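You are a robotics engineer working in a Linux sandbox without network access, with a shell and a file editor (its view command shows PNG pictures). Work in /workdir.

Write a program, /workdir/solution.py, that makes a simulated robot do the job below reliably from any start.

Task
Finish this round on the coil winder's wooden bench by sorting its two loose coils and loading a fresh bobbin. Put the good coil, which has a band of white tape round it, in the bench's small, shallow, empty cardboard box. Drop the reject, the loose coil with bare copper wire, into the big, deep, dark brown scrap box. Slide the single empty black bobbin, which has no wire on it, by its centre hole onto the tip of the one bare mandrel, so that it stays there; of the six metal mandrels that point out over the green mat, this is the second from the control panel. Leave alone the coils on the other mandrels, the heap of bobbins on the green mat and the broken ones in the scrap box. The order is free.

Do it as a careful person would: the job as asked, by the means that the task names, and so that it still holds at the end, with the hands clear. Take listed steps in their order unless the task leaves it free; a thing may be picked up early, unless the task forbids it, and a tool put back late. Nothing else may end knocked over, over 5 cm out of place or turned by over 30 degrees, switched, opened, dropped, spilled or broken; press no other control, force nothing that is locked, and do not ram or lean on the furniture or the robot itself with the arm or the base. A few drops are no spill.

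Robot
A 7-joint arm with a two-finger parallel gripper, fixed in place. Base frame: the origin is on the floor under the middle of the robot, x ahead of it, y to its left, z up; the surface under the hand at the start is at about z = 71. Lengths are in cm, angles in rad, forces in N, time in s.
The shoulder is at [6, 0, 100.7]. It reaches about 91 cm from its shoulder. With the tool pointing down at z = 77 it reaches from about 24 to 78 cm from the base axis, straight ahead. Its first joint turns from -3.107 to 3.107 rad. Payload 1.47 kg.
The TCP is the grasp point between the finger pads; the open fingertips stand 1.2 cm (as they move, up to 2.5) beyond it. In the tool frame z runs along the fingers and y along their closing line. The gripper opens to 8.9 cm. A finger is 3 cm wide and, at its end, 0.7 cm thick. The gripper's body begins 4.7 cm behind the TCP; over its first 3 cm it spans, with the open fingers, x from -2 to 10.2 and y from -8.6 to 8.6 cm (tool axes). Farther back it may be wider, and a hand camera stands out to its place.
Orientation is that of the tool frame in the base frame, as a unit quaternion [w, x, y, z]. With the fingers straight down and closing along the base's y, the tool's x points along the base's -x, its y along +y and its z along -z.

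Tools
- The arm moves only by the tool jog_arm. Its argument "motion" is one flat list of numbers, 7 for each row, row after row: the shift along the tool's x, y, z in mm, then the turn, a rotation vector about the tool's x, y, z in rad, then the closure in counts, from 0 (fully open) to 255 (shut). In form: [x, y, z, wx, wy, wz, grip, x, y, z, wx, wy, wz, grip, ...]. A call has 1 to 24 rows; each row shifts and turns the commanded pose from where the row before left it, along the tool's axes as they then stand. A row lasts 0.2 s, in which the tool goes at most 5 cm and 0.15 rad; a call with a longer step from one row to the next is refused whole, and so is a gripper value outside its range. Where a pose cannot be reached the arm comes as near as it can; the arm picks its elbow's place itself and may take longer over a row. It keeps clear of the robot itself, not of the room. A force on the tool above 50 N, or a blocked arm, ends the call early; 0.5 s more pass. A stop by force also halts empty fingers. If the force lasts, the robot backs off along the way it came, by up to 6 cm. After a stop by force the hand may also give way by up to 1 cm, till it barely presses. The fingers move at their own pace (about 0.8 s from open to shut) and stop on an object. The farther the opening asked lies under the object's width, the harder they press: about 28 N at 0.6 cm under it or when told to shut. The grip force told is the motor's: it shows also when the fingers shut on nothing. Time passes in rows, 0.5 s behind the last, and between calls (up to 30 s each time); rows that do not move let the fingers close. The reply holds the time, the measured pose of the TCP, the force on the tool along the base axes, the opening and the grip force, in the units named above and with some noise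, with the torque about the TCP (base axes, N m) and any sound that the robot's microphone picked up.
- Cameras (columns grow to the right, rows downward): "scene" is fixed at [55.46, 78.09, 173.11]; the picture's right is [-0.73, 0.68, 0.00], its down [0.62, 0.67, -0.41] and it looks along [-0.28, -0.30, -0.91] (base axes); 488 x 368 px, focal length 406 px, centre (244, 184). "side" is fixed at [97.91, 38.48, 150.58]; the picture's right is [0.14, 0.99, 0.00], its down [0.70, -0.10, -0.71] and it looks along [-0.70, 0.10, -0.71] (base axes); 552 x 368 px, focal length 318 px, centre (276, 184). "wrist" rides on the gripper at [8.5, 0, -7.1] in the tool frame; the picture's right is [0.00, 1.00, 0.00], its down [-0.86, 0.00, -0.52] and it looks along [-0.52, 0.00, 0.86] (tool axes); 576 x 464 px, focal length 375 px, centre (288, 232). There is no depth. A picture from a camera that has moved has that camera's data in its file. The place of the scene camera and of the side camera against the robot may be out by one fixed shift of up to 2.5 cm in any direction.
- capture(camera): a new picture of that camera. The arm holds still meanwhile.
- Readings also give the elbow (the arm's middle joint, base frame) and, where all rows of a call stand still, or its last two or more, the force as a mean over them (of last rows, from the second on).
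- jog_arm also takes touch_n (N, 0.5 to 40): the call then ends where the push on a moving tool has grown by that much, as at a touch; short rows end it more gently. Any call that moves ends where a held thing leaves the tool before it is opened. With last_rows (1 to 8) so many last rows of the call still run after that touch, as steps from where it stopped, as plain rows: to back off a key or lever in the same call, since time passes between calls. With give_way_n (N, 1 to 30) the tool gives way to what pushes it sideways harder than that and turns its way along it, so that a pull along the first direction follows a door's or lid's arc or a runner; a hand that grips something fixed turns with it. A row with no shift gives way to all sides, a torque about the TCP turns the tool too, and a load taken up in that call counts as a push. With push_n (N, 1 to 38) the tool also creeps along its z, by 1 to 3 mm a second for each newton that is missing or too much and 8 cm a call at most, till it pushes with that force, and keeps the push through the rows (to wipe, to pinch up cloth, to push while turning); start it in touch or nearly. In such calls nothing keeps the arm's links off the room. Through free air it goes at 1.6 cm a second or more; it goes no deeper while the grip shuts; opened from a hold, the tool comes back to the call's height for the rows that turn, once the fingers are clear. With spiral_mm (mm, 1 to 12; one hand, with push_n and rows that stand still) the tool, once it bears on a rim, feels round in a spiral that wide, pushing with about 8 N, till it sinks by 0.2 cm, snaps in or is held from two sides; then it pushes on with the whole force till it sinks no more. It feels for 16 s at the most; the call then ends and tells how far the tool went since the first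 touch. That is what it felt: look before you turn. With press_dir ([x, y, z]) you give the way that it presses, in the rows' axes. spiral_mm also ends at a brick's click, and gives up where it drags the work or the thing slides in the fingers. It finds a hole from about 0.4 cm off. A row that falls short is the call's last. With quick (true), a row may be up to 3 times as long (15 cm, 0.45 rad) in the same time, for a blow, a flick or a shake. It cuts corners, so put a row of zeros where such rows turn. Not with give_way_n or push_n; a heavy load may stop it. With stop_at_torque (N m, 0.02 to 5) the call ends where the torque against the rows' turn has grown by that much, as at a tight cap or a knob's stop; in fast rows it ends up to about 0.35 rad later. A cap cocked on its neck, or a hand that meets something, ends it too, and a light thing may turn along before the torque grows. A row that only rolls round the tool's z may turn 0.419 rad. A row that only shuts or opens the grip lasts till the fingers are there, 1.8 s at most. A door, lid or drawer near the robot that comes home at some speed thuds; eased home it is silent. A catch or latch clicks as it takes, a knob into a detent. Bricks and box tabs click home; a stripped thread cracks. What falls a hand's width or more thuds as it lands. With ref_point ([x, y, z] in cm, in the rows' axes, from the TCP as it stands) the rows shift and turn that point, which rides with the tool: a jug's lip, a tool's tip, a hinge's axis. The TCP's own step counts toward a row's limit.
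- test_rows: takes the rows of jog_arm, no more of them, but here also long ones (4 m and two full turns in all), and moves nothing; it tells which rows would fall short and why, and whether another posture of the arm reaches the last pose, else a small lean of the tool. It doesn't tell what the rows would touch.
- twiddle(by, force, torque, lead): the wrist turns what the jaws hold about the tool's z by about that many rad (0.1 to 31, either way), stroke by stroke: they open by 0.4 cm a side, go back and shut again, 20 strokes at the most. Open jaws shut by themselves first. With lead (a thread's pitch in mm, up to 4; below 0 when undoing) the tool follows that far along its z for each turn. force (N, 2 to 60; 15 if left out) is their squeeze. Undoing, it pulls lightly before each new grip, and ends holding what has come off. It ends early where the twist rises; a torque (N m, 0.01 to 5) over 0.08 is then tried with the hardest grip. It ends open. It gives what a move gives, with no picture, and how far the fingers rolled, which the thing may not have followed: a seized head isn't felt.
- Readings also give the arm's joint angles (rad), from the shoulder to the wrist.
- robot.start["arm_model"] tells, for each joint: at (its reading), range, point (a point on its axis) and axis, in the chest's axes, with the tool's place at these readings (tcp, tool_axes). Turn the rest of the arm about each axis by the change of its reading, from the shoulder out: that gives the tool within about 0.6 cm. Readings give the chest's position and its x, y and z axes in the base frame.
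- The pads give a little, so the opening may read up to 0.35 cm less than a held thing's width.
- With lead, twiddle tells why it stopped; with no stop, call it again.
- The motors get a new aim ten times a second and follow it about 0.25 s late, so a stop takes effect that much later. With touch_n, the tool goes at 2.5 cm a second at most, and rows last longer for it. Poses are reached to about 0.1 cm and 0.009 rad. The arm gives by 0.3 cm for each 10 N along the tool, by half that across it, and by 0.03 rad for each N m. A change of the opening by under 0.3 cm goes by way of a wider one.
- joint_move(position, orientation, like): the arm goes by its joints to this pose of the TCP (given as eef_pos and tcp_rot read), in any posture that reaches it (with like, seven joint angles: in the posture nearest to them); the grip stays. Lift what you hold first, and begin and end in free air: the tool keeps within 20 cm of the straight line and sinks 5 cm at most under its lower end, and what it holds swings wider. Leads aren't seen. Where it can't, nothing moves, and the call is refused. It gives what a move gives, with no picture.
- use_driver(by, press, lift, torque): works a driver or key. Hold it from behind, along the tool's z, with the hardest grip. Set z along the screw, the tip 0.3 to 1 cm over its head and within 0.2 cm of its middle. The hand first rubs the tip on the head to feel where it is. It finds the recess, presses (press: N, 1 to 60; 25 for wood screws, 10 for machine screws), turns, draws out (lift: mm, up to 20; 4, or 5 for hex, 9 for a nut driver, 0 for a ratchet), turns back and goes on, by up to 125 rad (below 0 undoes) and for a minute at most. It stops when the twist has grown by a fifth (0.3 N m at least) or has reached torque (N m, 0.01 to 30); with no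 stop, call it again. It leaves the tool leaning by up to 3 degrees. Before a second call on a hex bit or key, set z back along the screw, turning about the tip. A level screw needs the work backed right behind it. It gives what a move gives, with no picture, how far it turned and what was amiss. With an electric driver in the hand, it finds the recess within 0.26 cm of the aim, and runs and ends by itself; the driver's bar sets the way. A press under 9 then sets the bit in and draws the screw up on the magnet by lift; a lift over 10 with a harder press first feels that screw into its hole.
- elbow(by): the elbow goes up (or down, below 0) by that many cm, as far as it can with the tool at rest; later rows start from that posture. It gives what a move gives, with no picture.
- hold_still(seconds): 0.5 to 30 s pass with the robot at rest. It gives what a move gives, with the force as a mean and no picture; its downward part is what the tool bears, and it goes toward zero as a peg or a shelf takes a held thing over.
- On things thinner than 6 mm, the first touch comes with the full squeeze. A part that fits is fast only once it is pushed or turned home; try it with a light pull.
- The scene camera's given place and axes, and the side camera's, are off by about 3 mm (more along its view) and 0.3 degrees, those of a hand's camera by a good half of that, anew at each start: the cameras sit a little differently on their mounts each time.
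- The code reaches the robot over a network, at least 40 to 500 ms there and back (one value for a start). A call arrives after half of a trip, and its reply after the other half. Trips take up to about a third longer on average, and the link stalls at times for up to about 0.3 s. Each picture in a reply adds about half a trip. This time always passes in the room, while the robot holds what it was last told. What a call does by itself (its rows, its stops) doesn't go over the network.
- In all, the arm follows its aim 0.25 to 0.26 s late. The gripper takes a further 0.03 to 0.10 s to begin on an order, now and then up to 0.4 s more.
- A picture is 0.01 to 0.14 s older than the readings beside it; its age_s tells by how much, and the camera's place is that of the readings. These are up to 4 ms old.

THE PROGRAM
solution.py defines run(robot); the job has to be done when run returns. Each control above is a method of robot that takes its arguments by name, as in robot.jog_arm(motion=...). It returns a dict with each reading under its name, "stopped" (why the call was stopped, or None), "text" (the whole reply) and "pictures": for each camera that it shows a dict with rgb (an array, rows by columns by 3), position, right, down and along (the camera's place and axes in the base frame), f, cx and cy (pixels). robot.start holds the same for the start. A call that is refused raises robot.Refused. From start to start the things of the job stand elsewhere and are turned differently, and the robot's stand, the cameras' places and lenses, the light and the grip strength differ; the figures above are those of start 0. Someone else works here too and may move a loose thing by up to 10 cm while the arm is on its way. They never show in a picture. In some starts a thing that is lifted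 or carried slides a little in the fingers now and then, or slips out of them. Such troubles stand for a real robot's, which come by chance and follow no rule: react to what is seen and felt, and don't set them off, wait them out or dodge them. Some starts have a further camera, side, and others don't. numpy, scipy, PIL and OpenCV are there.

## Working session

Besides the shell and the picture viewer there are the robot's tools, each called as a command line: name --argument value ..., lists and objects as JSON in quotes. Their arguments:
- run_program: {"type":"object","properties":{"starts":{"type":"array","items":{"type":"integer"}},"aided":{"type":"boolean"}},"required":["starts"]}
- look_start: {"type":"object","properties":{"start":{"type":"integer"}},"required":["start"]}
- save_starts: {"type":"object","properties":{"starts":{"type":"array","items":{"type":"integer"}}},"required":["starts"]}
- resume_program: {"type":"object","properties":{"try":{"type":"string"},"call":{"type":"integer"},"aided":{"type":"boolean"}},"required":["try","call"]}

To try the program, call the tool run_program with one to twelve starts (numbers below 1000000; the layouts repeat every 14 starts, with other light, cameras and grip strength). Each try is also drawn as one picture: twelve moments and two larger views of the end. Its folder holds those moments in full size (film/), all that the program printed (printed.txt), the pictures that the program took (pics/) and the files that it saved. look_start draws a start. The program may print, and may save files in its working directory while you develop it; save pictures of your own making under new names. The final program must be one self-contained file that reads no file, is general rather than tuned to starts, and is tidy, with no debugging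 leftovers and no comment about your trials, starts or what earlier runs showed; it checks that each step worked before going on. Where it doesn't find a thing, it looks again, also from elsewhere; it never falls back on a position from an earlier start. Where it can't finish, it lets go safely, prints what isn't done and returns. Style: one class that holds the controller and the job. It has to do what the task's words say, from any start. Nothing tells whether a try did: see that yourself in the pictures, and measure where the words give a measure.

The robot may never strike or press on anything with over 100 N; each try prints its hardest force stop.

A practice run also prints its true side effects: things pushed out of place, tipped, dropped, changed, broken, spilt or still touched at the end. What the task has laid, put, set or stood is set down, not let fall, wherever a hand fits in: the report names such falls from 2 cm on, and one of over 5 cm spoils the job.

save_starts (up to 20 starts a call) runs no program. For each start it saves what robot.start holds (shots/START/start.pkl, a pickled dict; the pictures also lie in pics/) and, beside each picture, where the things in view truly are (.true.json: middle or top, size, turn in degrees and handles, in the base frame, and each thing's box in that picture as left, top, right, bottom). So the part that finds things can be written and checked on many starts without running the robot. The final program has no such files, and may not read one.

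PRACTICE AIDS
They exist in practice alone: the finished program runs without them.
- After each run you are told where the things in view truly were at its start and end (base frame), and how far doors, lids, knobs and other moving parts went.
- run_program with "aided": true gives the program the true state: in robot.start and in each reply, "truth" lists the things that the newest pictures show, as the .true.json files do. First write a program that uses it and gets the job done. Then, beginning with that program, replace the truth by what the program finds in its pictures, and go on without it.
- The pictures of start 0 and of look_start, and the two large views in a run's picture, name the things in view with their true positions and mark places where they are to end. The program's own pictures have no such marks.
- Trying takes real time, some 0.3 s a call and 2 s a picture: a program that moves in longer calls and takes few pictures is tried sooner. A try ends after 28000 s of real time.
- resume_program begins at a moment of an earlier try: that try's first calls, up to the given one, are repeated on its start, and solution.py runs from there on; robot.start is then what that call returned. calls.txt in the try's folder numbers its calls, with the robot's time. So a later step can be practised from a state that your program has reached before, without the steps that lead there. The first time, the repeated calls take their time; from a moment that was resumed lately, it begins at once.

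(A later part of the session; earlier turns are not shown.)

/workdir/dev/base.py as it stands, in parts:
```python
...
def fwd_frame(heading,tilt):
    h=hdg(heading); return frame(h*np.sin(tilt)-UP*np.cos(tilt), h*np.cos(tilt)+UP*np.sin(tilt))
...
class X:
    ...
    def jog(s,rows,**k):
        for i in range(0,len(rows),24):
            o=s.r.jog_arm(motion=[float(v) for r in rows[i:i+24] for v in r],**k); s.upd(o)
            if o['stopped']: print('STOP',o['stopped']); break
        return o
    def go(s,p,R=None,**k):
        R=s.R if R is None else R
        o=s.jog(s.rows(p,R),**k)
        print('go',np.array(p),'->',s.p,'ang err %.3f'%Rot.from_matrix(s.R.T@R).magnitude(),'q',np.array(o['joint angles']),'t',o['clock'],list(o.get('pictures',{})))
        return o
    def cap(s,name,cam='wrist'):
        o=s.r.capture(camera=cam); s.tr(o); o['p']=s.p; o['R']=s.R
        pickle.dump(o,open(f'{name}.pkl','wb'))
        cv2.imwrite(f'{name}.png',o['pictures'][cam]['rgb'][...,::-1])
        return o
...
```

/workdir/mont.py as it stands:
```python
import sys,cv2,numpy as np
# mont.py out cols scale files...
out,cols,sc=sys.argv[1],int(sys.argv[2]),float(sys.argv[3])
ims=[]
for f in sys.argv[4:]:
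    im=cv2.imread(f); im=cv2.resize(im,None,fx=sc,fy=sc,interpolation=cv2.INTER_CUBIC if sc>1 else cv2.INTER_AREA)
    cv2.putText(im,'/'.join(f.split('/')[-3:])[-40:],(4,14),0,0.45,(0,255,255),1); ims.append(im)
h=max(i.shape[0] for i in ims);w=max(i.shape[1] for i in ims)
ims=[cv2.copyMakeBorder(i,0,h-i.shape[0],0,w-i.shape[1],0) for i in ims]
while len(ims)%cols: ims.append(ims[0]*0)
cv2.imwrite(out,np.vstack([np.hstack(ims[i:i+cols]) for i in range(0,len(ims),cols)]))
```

View /workdir/pics/a.png

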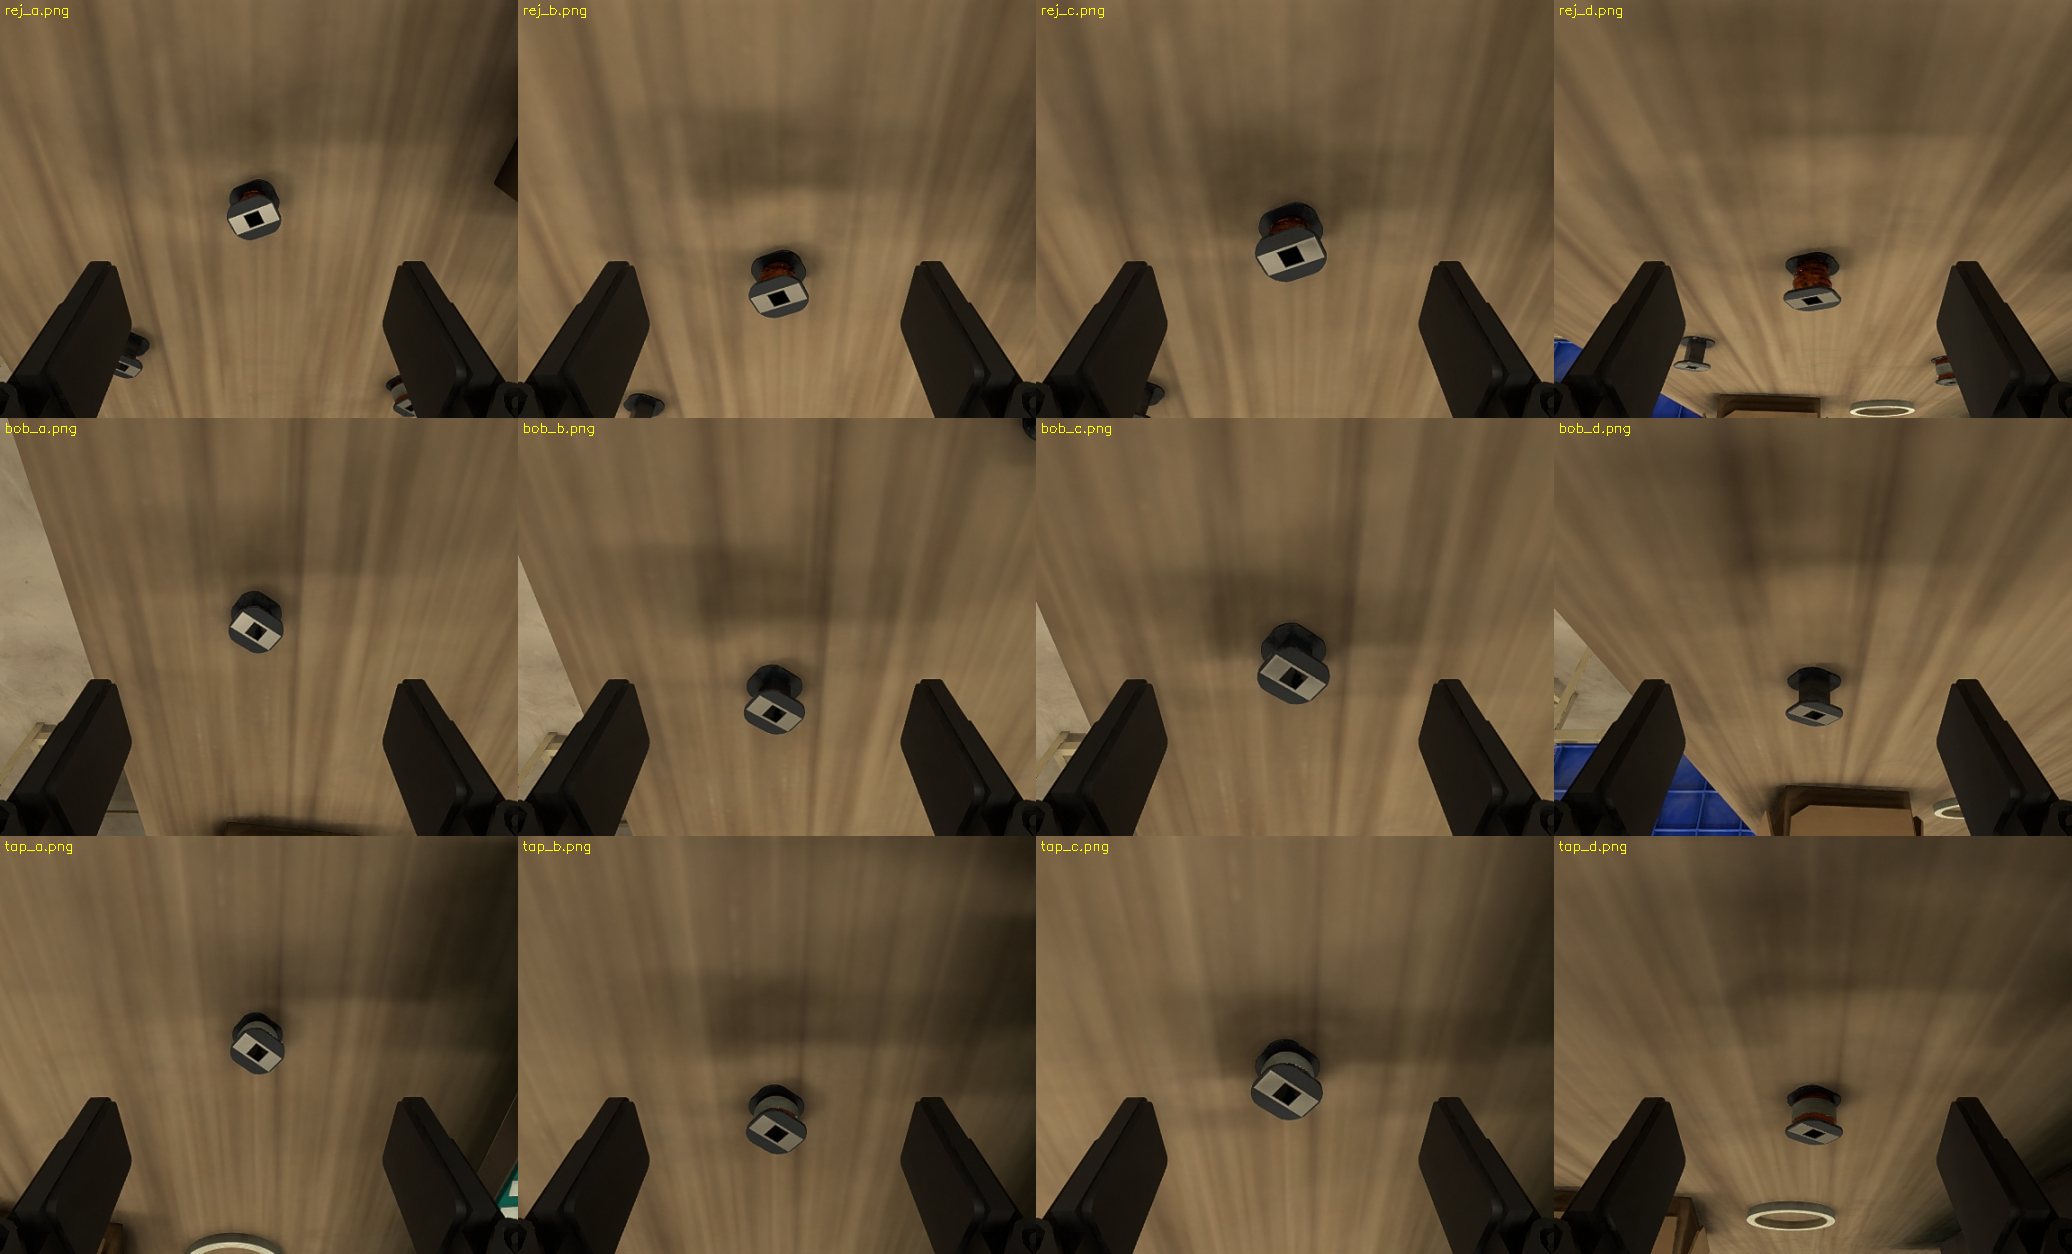

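View /workdir/runs/003_start0/film.png

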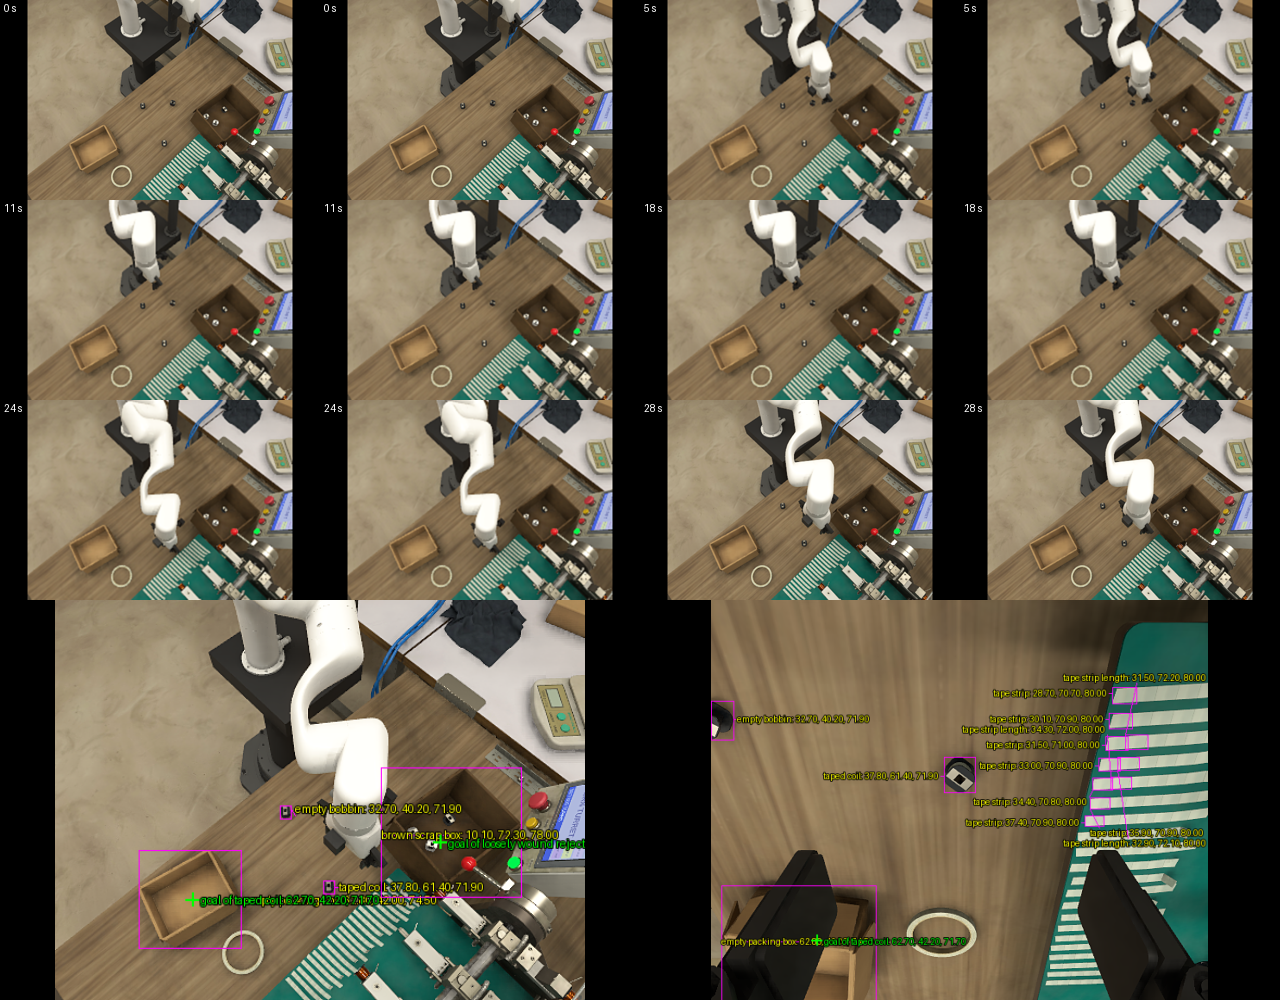

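```bash
cd /workdir; python3 -c "
import cv2,numpy as np,pickle
rows=[]
for k,c in (('rej',[20.6,49.4,71.9]),('bob',[32.7,40.2,71.9]),('tap',[37.8,61.4,71.9])):
    r=[]
    for v in 'abcd':
        o=pickle.load(open(f'runs/003_start0/{k}_{v}.pkl','rb')); p=o['pictures']['wrist']
        d=np.array(c)-p['position']; u=p['cx']+p['f']*(d@p['right'])/(d@p['along']); w=p['cy']+p['f']*(d@p['down'])/(d@p['along'])
        u,w=int(u),int(w); im=p['rgb'][w-60:w+60,u-60:u+60,::-1]
        im=(255*(im/255.)**0.6).astype(np.uint8)
        r.append(cv2.resize(im,None,fx=4,fy=4,interpolation=cv2.INTER_CUBIC))
        print(k,v,o['R'].T@(p['position']-o['p']),o['R'].T@p['along'],o['R'].T@p['right'])
    rows.append(np.hstack(r))
cv2.imwrite('pics/a.png',np.vstack(rows))
print(o.keys(), o['text'])
"
```

```text
rej a [ 8.46       -0.06413989 -7.06988586] [-0.5163      0.0025128   0.85639669] [ 0.0016    0.999998 -0.002   ]
rej b [ 8.45       -0.02419997 -7.0999658 ] [-0.5175      0.0030112   0.85559569] [ 0.0018     0.9999972 -0.0024   ]
rej c [ 8.43182948 -0.0391985  -7.14446045] [-0.51579994  0.00118474  0.85671514] [ 6.79877283e-04  1.00005080e+00 -1.01055655e-03]
rej d [ 8.45899883 -0.04861281 -7.10880972] [-0.51646025  0.00237376  0.8563072 ] [ 0.00190452  1.00001724 -0.00169779]
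bob a [ 8.50525401 -0.1122779  -7.09688298] [-0.51588998  0.00264619  0.85663404] [ 0.00229865  1.00001221 -0.00169661]
bob b [ 8.46167524 -0.02304832 -7.11390335] [-0.51638422  0.00206382  0.85627237] [ 8.92381038e-04  1.00000379e+00 -1.90758476e-03]
bob c [ 8.43864161 -0.01886499 -7.12637158] [-0.51753234  0.00145503  0.85564239] [ 5.09979940e-04  1.00000800e+00 -1.49397204e-03]
bob d [ 8.4333376  -0.03106664 -7.12064265] [-0.51615704  0.00230539  0.85650749] [ 0.00129962  0.99999885 -0.00182785]
tap a [ 8.47402674 -0.07811101 -7.11295786] [-0.51750901  0.00277918  0.85576491] [ 0.0018024   0.99999839 -0.0022004 ]
tap b [ 8.52008664  0.01112026 -7.        ] [-5.17213490e-01  6.96759529e-04  8.55900000e-01] [ 9.99442005e-05  1.00001860e+00 -8.00000000e-04]
tap c [ 8.4515213  -0.01543521 -7.12391391] [-0.51606654  0.00214897  0.85658243] [ 0.00188723  1.00001322 -0.00119955]
tap d [ 8.4685096  -0.01192997 -7.08953474] [-0.51668407  0.00199674  0.8562761 ] [ 3.95224397e-04  1.00000155e+00 -2.07094431e-03]
dict_keys(['stopped', 'text', 'taken', 'truth', 'pictures', 'p', 'R']) taken
```

View /workdir/pics/a.png

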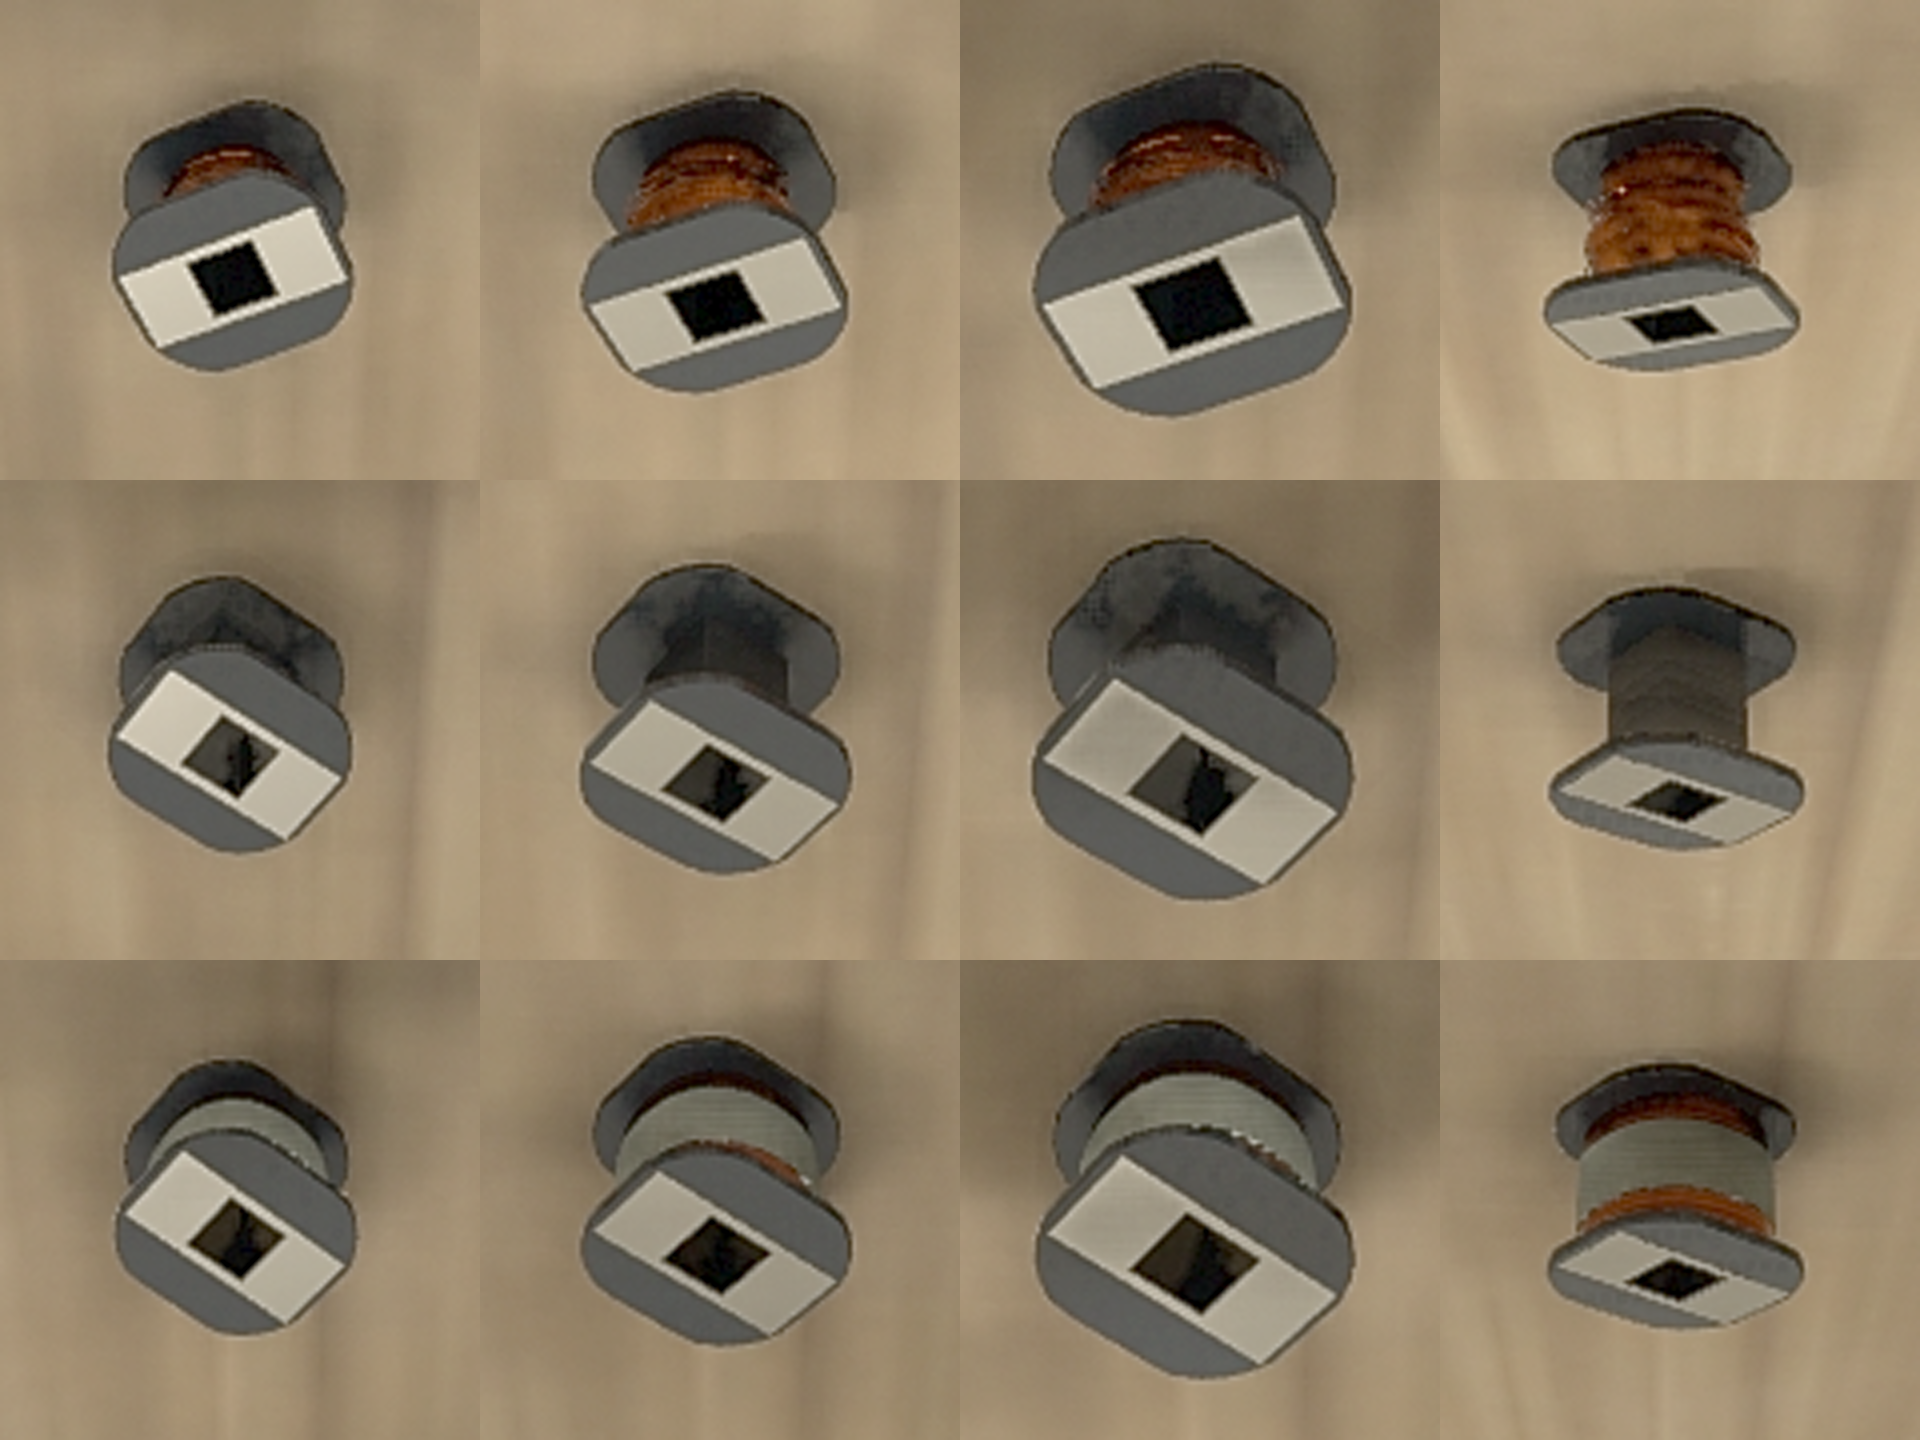

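```bash
cd /workdir; cat > dev/e2.py <<'E'
def run(robot):
    s=X(robot); T=s.truth
    m=np.array(T['second side A mandrel']['top'])-[0,0,.4]
    H=np.pi/2
    s.go([30,45,105],fwd_frame(H+0.6,0))
    s.go([35,50,105],fwd_frame(H,0.6)); s.cap('m0')
    s.go([37.6,60,104],fwd_frame(H,1.1)); s.cap('m1')
    s.go([37.6,62,100],fwd_frame(H,1.57)); s.cap('m2')
    s.go(m+[0,-10,0],fwd_frame(H,np.pi/2)); s.cap('m3')
    s.go(m+[0,-6,0],fwd_frame(H,np.pi/2)); s.cap('m4')
    s.go(m+[0,-4,0],fwd_frame(H,np.pi/2)); s.cap('m5'); s.cap('m5s','side'); s.cap('m5c','scene')
    s.go(m+[0,-4,-5],fwd_frame(H,np.pi/2)); s.cap('m6')
    s.go(m+[-3,-6,-1],fwd_frame(H-0.5,np.pi/2)); s.cap('m7')
    s.go(m+[0,-6,2],fwd_frame(H,1.2)); s.cap('m8')
    s.go(m+[0,-15,5],fwd_frame(H,1.2)); s.cap('m9')
E
cat dev/base.py dev/e2.py > solution.py
```

```text
(no output)
```

run_program --starts '[0]' --aided true

```text
start 0: the program ran to its end; ended at 17 s after 23 calls; force stops 0; side effects: none; picture: runs/004_start0/film.png
truly, at the start (base frame, cm): taped coil middle [37.8, 61.4, 71.9], turned -130.0 degrees; empty packing box middle [62.8, 42.0, 74.5], turned 169.0 degrees; loosely wound reject coil middle [20.6, 49.4, 71.9], turned 113.0 degrees; brown scrap box middle [10.2, 72.2, 78.0], turned -97.0 degrees; empty bobbin middle [32.7, 40.2, 71.9], turned 53.0 degrees; second side A mandrel top [37.6, 79.8, 94.1], turned 0.0 degrees
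truly, at the end (base frame, cm): taped coil middle [37.8, 61.4, 71.9], turned -130.0 degrees; empty packing box middle [62.8, 42.0, 74.5], turned 169.0 degrees; loosely wound reject coil middle [20.6, 49.4, 71.9], turned 113.0 degrees; brown scrap box middle [10.2, 72.2, 78.0], turned -97.0 degrees; empty bobbin middle [32.7, 40.2, 71.9], turned 53.0 degrees; second side A mandrel top [37.6, 79.8, 94.1], turned 0.0 degrees; wound coil middle [47.6, 79.8, 93.7], turned 0.0 degrees; wound coil middle [27.6, 79.8, 93.7], turned 0.0 degrees; tape strip middle [38.8, 70.7, 80.0], turned 3.0 degrees; tape strip middle [37.4, 70.9, 80.0], turned 4.0 degrees; tape strip middle [35.9, 70.9, 80.0], turned 4.0 degrees; tape strip middle [40.2, 70.8, 80.0], turned 3.0 degrees; tape strip middle [34.4, 70.8, 80.0], turned 4.0 degrees; tape strip middle [41.8, 70.6, 80.0], turned 3.0 degrees; tape strip length middle [38.7, 71.9, 80.0], turned to -0.1 degrees (shut 0.0, open 110.0); tape strip length middle [37.3, 72.1, 80.0], turned to -0.1 degrees (shut 0.0, open 110.0)
truly, parts that move: tape strip length turns from 0 (shut) to 110 (open) degrees: -0.1 at the start, -0.1 to -0.1 on the way, -0.1 at the end; tape strip length turns from 0 (shut) to 110 (open) degrees: -0.1 at the start, -0.1 to -0.1 on the way, -0.1 at the end; tape strip length turns from 0 (shut) to 110 (open) degrees: -0.1 at the start, -0.1 to -0.1 on the way, -0.1 at the end; tape strip length turns from 0 (shut) to 110 (open) degrees: -0.1 at the start, -0.1 to -0.1 on the way, -0.1 at the end; tape strip length turns from 0 (shut) to 110 (open) degrees: -0.1 at the start, -0.1 to -0.1 on the way, -0.1 at the end; tape strip length turns from 0 (shut) to 110 (open) degrees: -0.1 at the start, -0.1 to -0.1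 on the way, -0.1 at the end; tape strip length turns from 0 (shut) to 110 (open) degrees: -0.1 at the start, -0.1 to -0.1 on the way, -0.1 at the end; tape strip length turns from 0 (shut) to 110 (open) degrees: 0.1 at the start, 0.1 to 0.1 on the way, 0.1 at the end
go [ 30  45 105] -> [ 29.86  44.91 104.97] ang err 0.004 q [ 1.25  0.1  -0.18  1.68  0.02  1.36 -1.1 ] t 2.2 []
go [ 35  50 105] -> [ 35.11  50.07 105.04] ang err 0.001 q [ 1.17  0.   -0.21  1.99  0.53  0.71 -0.94] t 4.2 []
go [ 37.6  60.  104. ] -> [ 37.62  60.2  104.08] ang err 0.003 q [ 1.16  0.26 -0.17  1.84  1.59  0.52 -1.84] t 5.8 []
go [ 37.6  62.  100. ] -> [ 37.55  61.8  100.03] ang err 0.004 q [ 1.03  0.42 -0.12  1.94  2.34  0.99 -2.57] t 7.4 []
go [37.6 69.8 93.7] -> [37.69 69.93 93.68] ang err 0.005 q [ 1.07  0.73 -0.08  1.62  2.44  0.96 -2.62] t 8.8 []
go [37.6 73.8 93.7] -> [37.61 73.89 93.73] ang err 0.003 q [ 1.11  0.84 -0.07  1.44  2.44  0.87 -2.58] t 9.9 []
go [37.6 75.8 93.7] -> [37.66 75.68 93.72] ang err 0.008 q [ 1.12  0.89 -0.07  1.33  2.43  0.81 -2.55] t 10.8 []
go [37.6 75.8 88.7] -> [37.38 75.66 88.61] ang err 0.003 q [ 1.11  0.99 -0.06  1.31  2.48  0.88 -2.62] t 12.2 []
go [34.6 73.8 92.7] -> [35.7  74.43 91.27] ang err 0.170 q [ 1.2   0.83 -0.03  1.49  3.05  0.76 -3.05] t 13.5 []
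go [37.6 73.8 95.7] -> [37.48 73.83 95.64] ang err 0.003 q [ 1.11  0.76  0.03  1.33  1.83  0.41 -2.04] t 15.1 []
go [37.6 64.8 98.7] -> [37.68 64.66 98.7 ] ang err 0.004 q [ 1.    0.45  0.04  1.72  1.9   0.5  -2.17] t 16.5 []
```

```bash
cd /workdir/runs/004_start0; python3 ../../mont.py ../../pics/a.png 3 1.15 m0.png m1.png m2.png m3.png m4.png m5.png;  python3 ../../mont.py ../../pics/b.png 3 1.15 m6.png m7.png m8.png m9.png m5s.png m5c.png
```

```text
(no output)
```

View /workdir/pics/a.png

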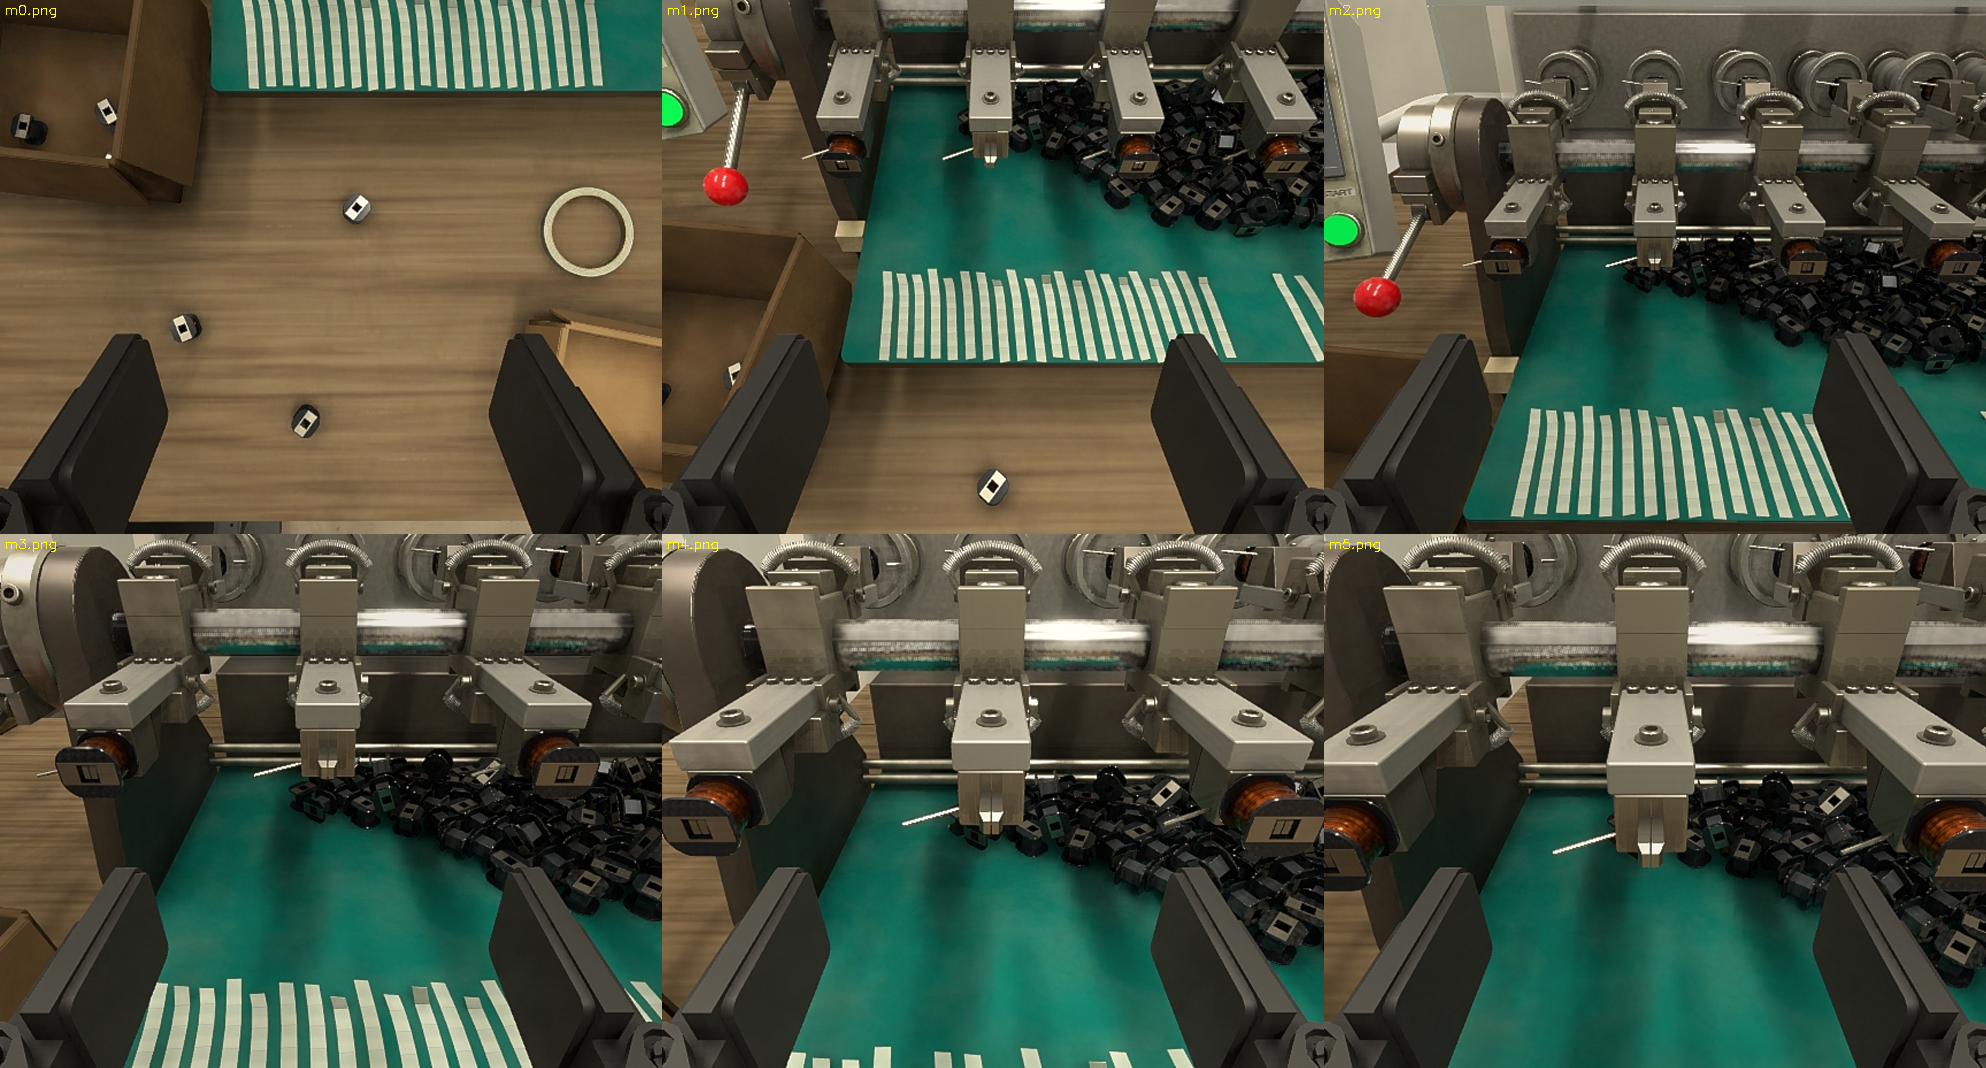

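View /workdir/pics/b.png

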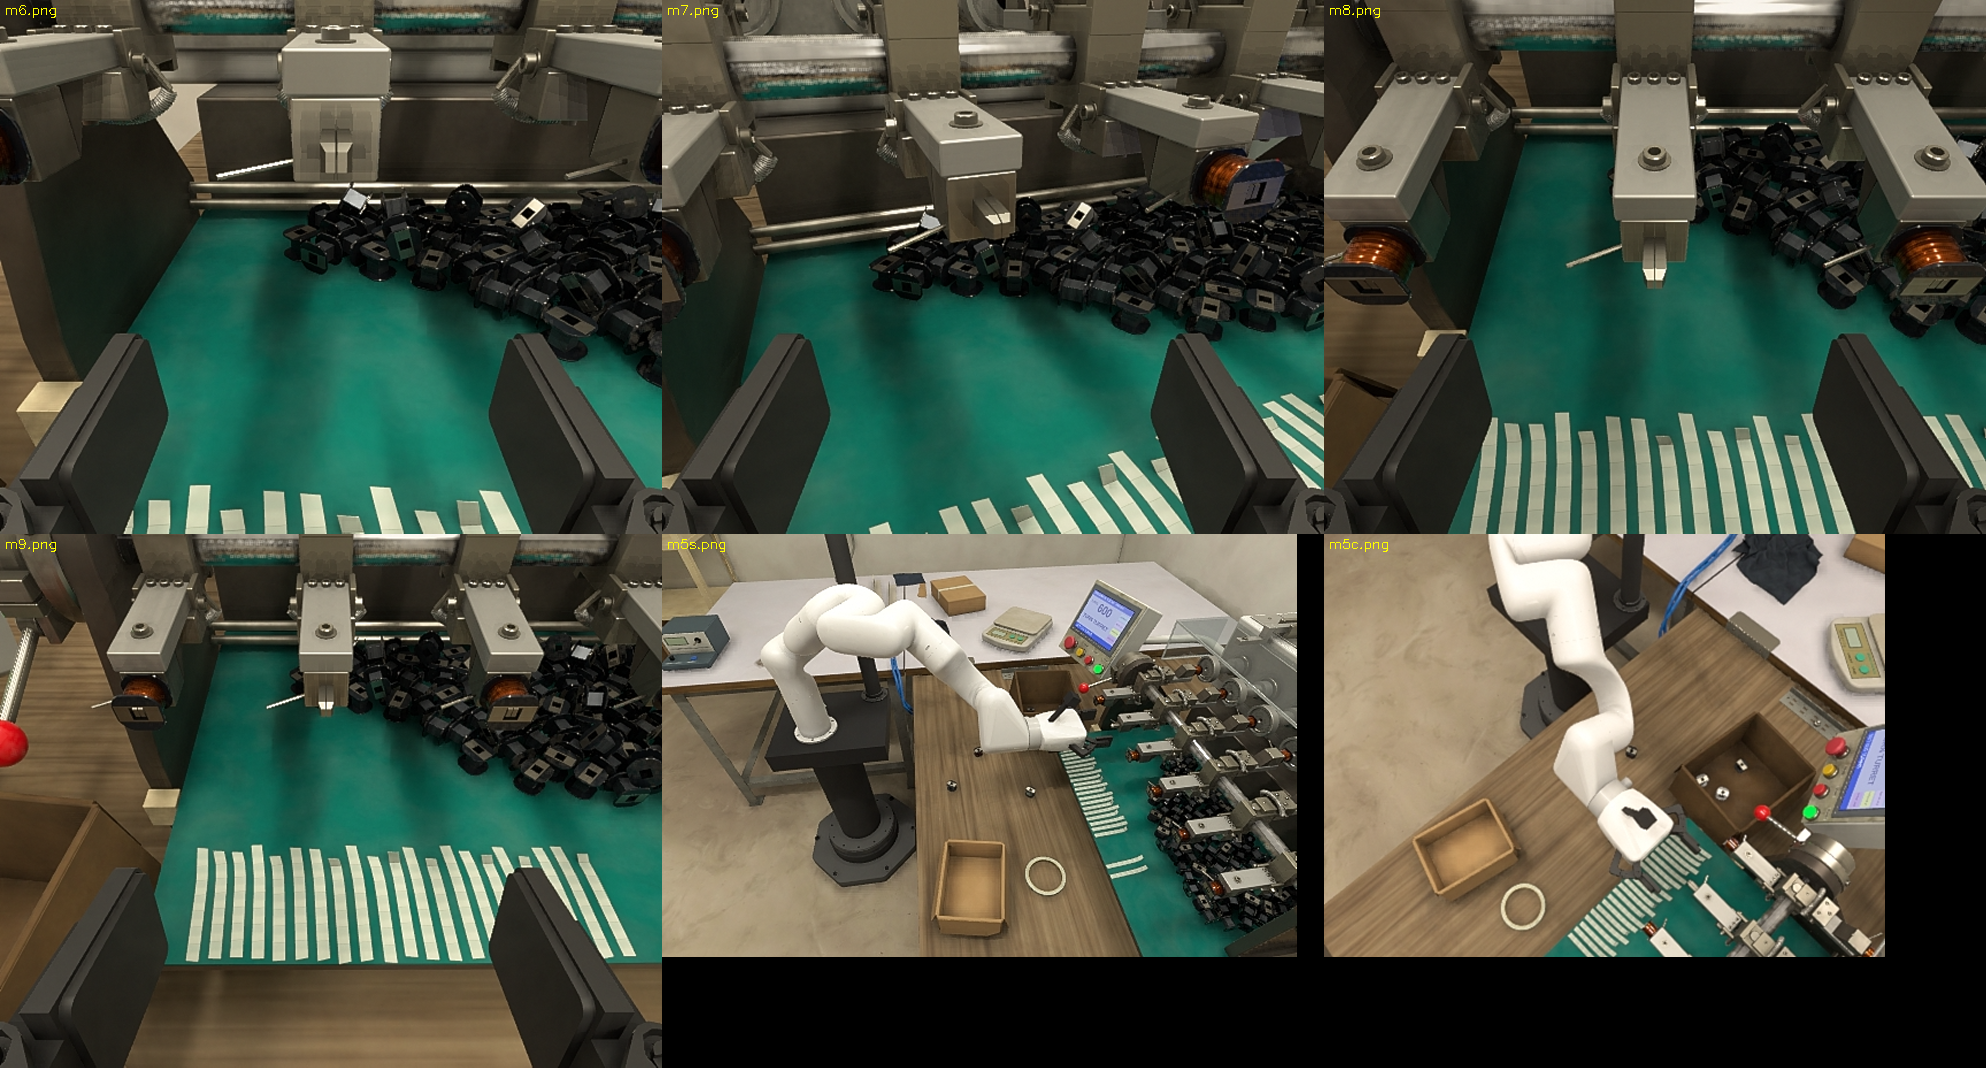

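```bash
cd /workdir; cat > dev/u.py <<'E'
import pickle,cv2,numpy as np
np.set_printoptions(precision=2, suppress=True, linewidth=200)
def load(f,cam='wrist'): return pickle.load(open(f,'rb'))['pictures'][cam]
def proj(p,X):
    d=np.asarray(X,float)-p['position']; z=d@p['along']
    return np.stack([p['cx']+p['f']*(d@p['right'])/z,p['cy']+p['f']*(d@p['down'])/z],-1)
def ray(p,uv):
    uv=np.asarray(uv,float)
    return p['along']+((uv[...,0:1]-p['cx'])*p['right']+(uv[...,1:2]-p['cy'])*p['down'])/p['f']
def rect(p,o,ex,ey,w,h,res):
    xs=np.arange(-w/2,w/2+1e-6,res); ys=np.arange(-h/2,h/2+1e-6,res)
    X=np.asarray(o,float)+xs[None,:,None]*np.asarray(ex,float)+ys[:,None,None]*np.asarray(ey,float)
    uv=(proj(p,X)-0.5).astype(np.float32)
    return cv2.remap(p['rgb'],uv[...,0],uv[...,1],cv2.INTER_CUBIC)
def gam(im,g=0.7): return (255*(im/255.)**g).astype(np.uint8)
def grid(ims,cols):
    h=max(i.shape[0] for i in ims);w=max(i.shape[1] for i in ims)
    ims=[cv2.copyMakeBorder(np.ascontiguousarray(i),0,h-i.shape[0]+2,0,w-i.shape[1]+2,0) for i in ims]
    while len(ims)%cols: ims.append(ims[0]*0)
    return np.vstack([np.hstack(ims[i:i+cols]) for i in range(0,len(ims),cols)])
def save(f,im): cv2.imwrite(f,np.ascontiguousarray(im[...,::-1]) if im.ndim==3 else im)
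E
python3 -c "
import sys; sys.path.insert(0,'dev')
from u import *
ims=[]
for k in ['m4','m5','m6','m7','m8','m9']:
    p=load(f'runs/004_start0/{k}.pkl'); u,v=proj(p,[37.6,79.8,93.7]).astype(int)
    ims.append(cv2.resize(gam(p['rgb'][max(v-70,0):v+40,u-55:u+55]),None,fx=6,fy=6,interpolation=cv2.INTER_CUBIC))
save('pics/a.png',grid(ims,3))
"
```

```text
(no output)
```

View /workdir/pics/a.png

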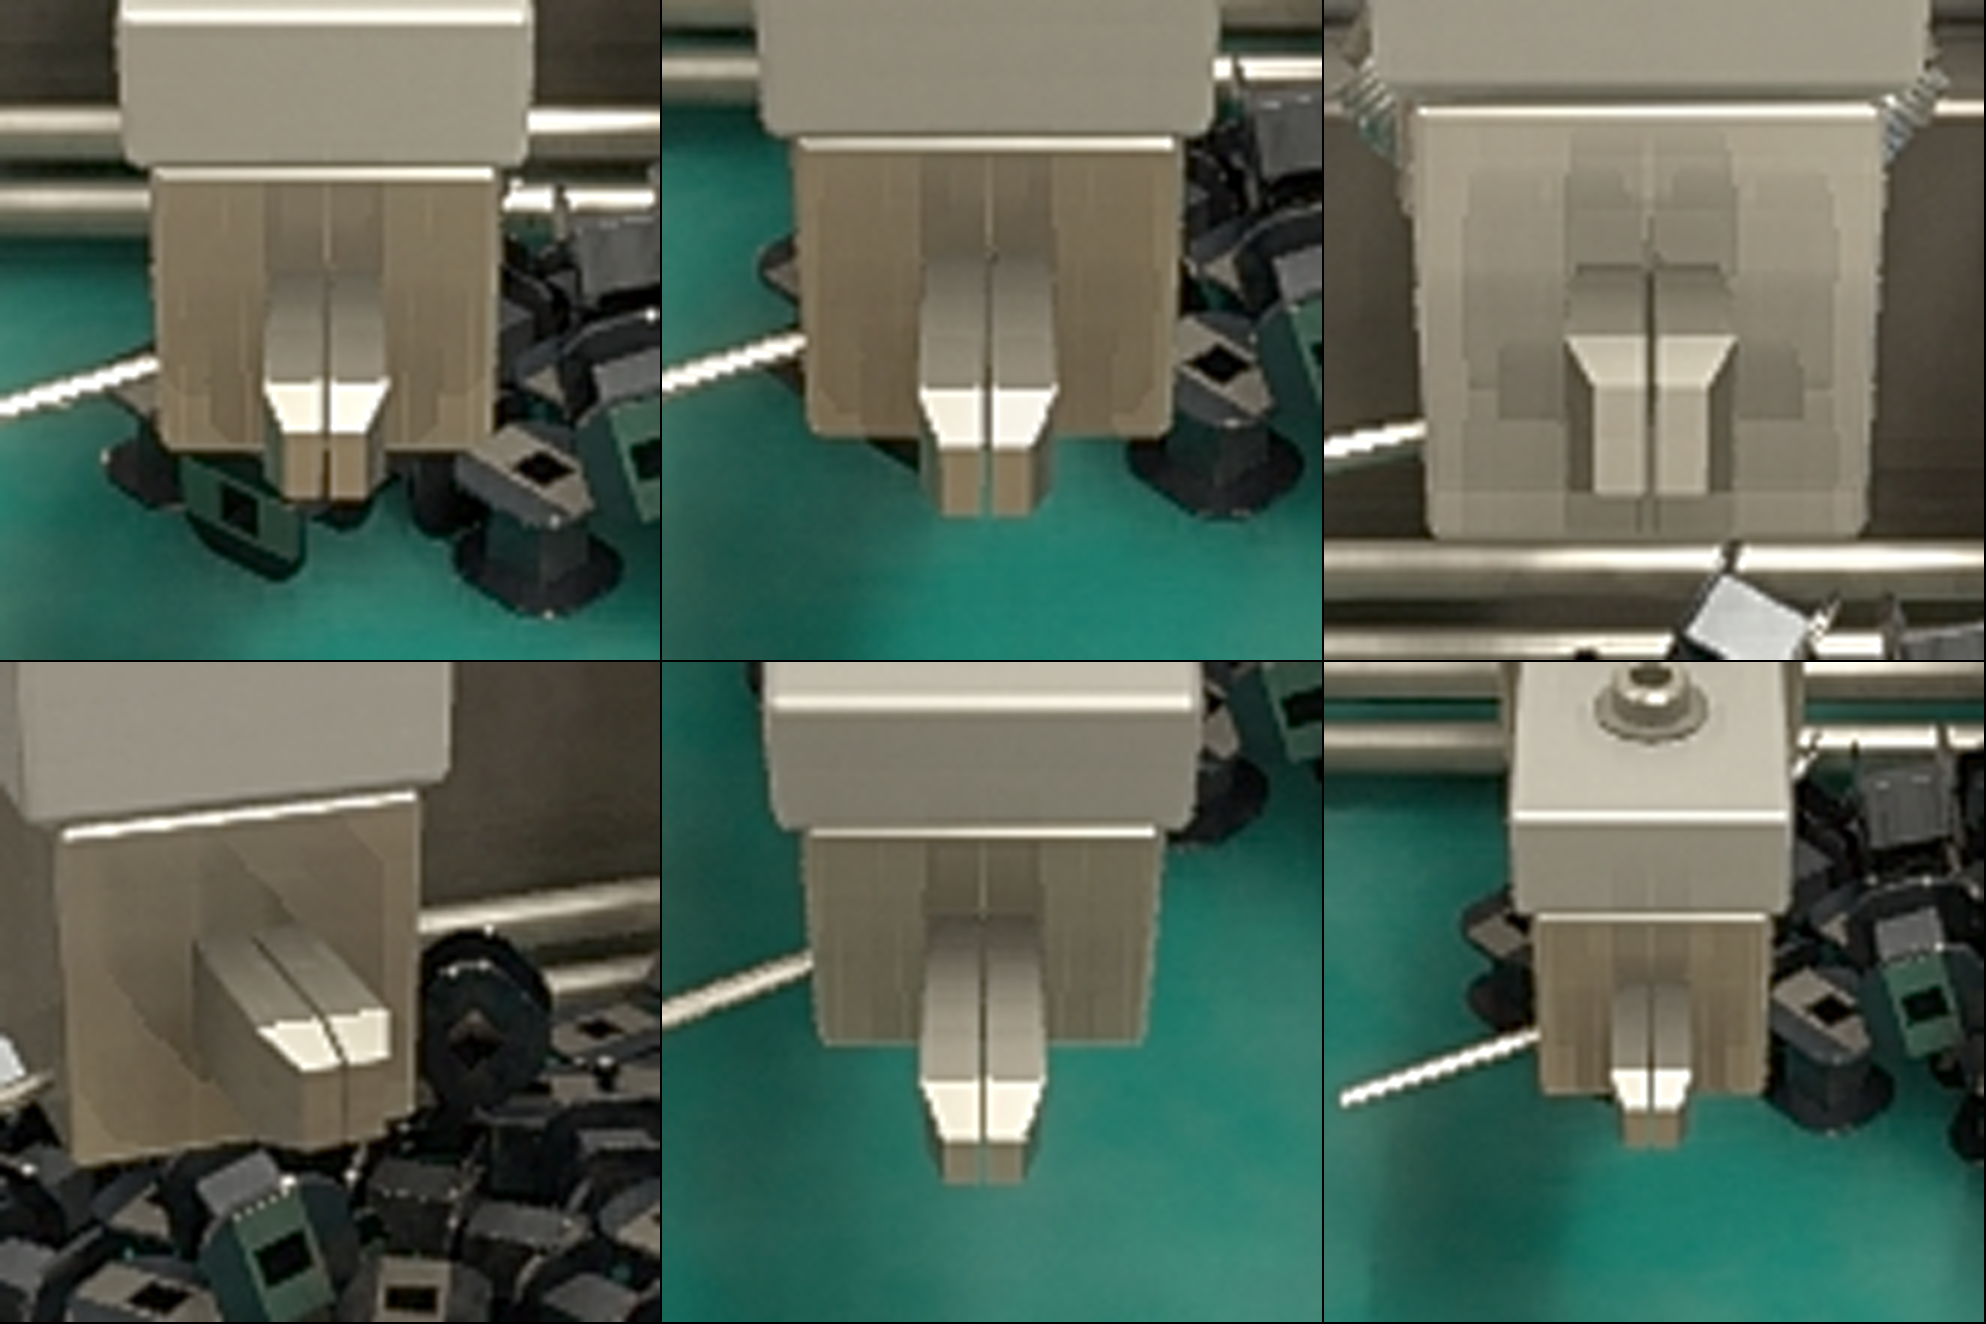

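```bash
cd /workdir; cat > dev/e3.py <<'E'
def run(robot):
    np.set_printoptions(precision=3)
    s=X(robot); T=s.truth
    cp,cR=s.p.copy(),s.R.copy()
    def mv(p,R=None,extra=0,**k):
        nonlocal cp,cR
        R=cR if R is None else R
        s.p,s.R=cp,cR
        rows=s.rows(p,R)+[[0]*6+[s.grip]]*extra
        o=s.jog(rows,**k); cp,cR=np.array(p,float),R
        print('mv',cp,'err',s.p-cp,Rot.from_matrix(s.R@cR.T).as_rotvec(),'t',o['clock'],'gap',o['finger_gap'],o['wrist_force'],o['stopped'])
        return o
    mv([25,35,100]); mv(cp); mv(cp); 
    o=robot.hold_still(seconds=1); print(o['text'])
    mv([45,32,85],extra=3); mv(cp)
    for d in ([.1,0,0],[.1,0,0],[-.1,0,0],[-.1,0,0],[0,.1,0],[0,-.1,0],[0,0,.1],[0,0,-.1],[.03,0,0],[.03,0,0]): mv(cp+d)
    for g in (0,60,120,150,170,185,200,255):
        s.grip=g
        mv([45,32,74.5],extra=3)
        if g in (120,170,255): s.cap(f'g{g}')
        s.p,s.R=cp,cR
        o=s.jog(s.rows(cp-[0,0,2.8],cR,step=0.2),touch_n=3); print('touch',g,o['finger_gap'],s.p,o['wrist_force'],o['stopped'])
        o=s.jog([[0]*6+[g]]*2); print('  after',s.p,o['wrist_force'])
        cp=s.p.copy(); mv([45,32,75])
E
cat dev/base.py dev/e3.py > solution.py
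```

```text
(no output)
```

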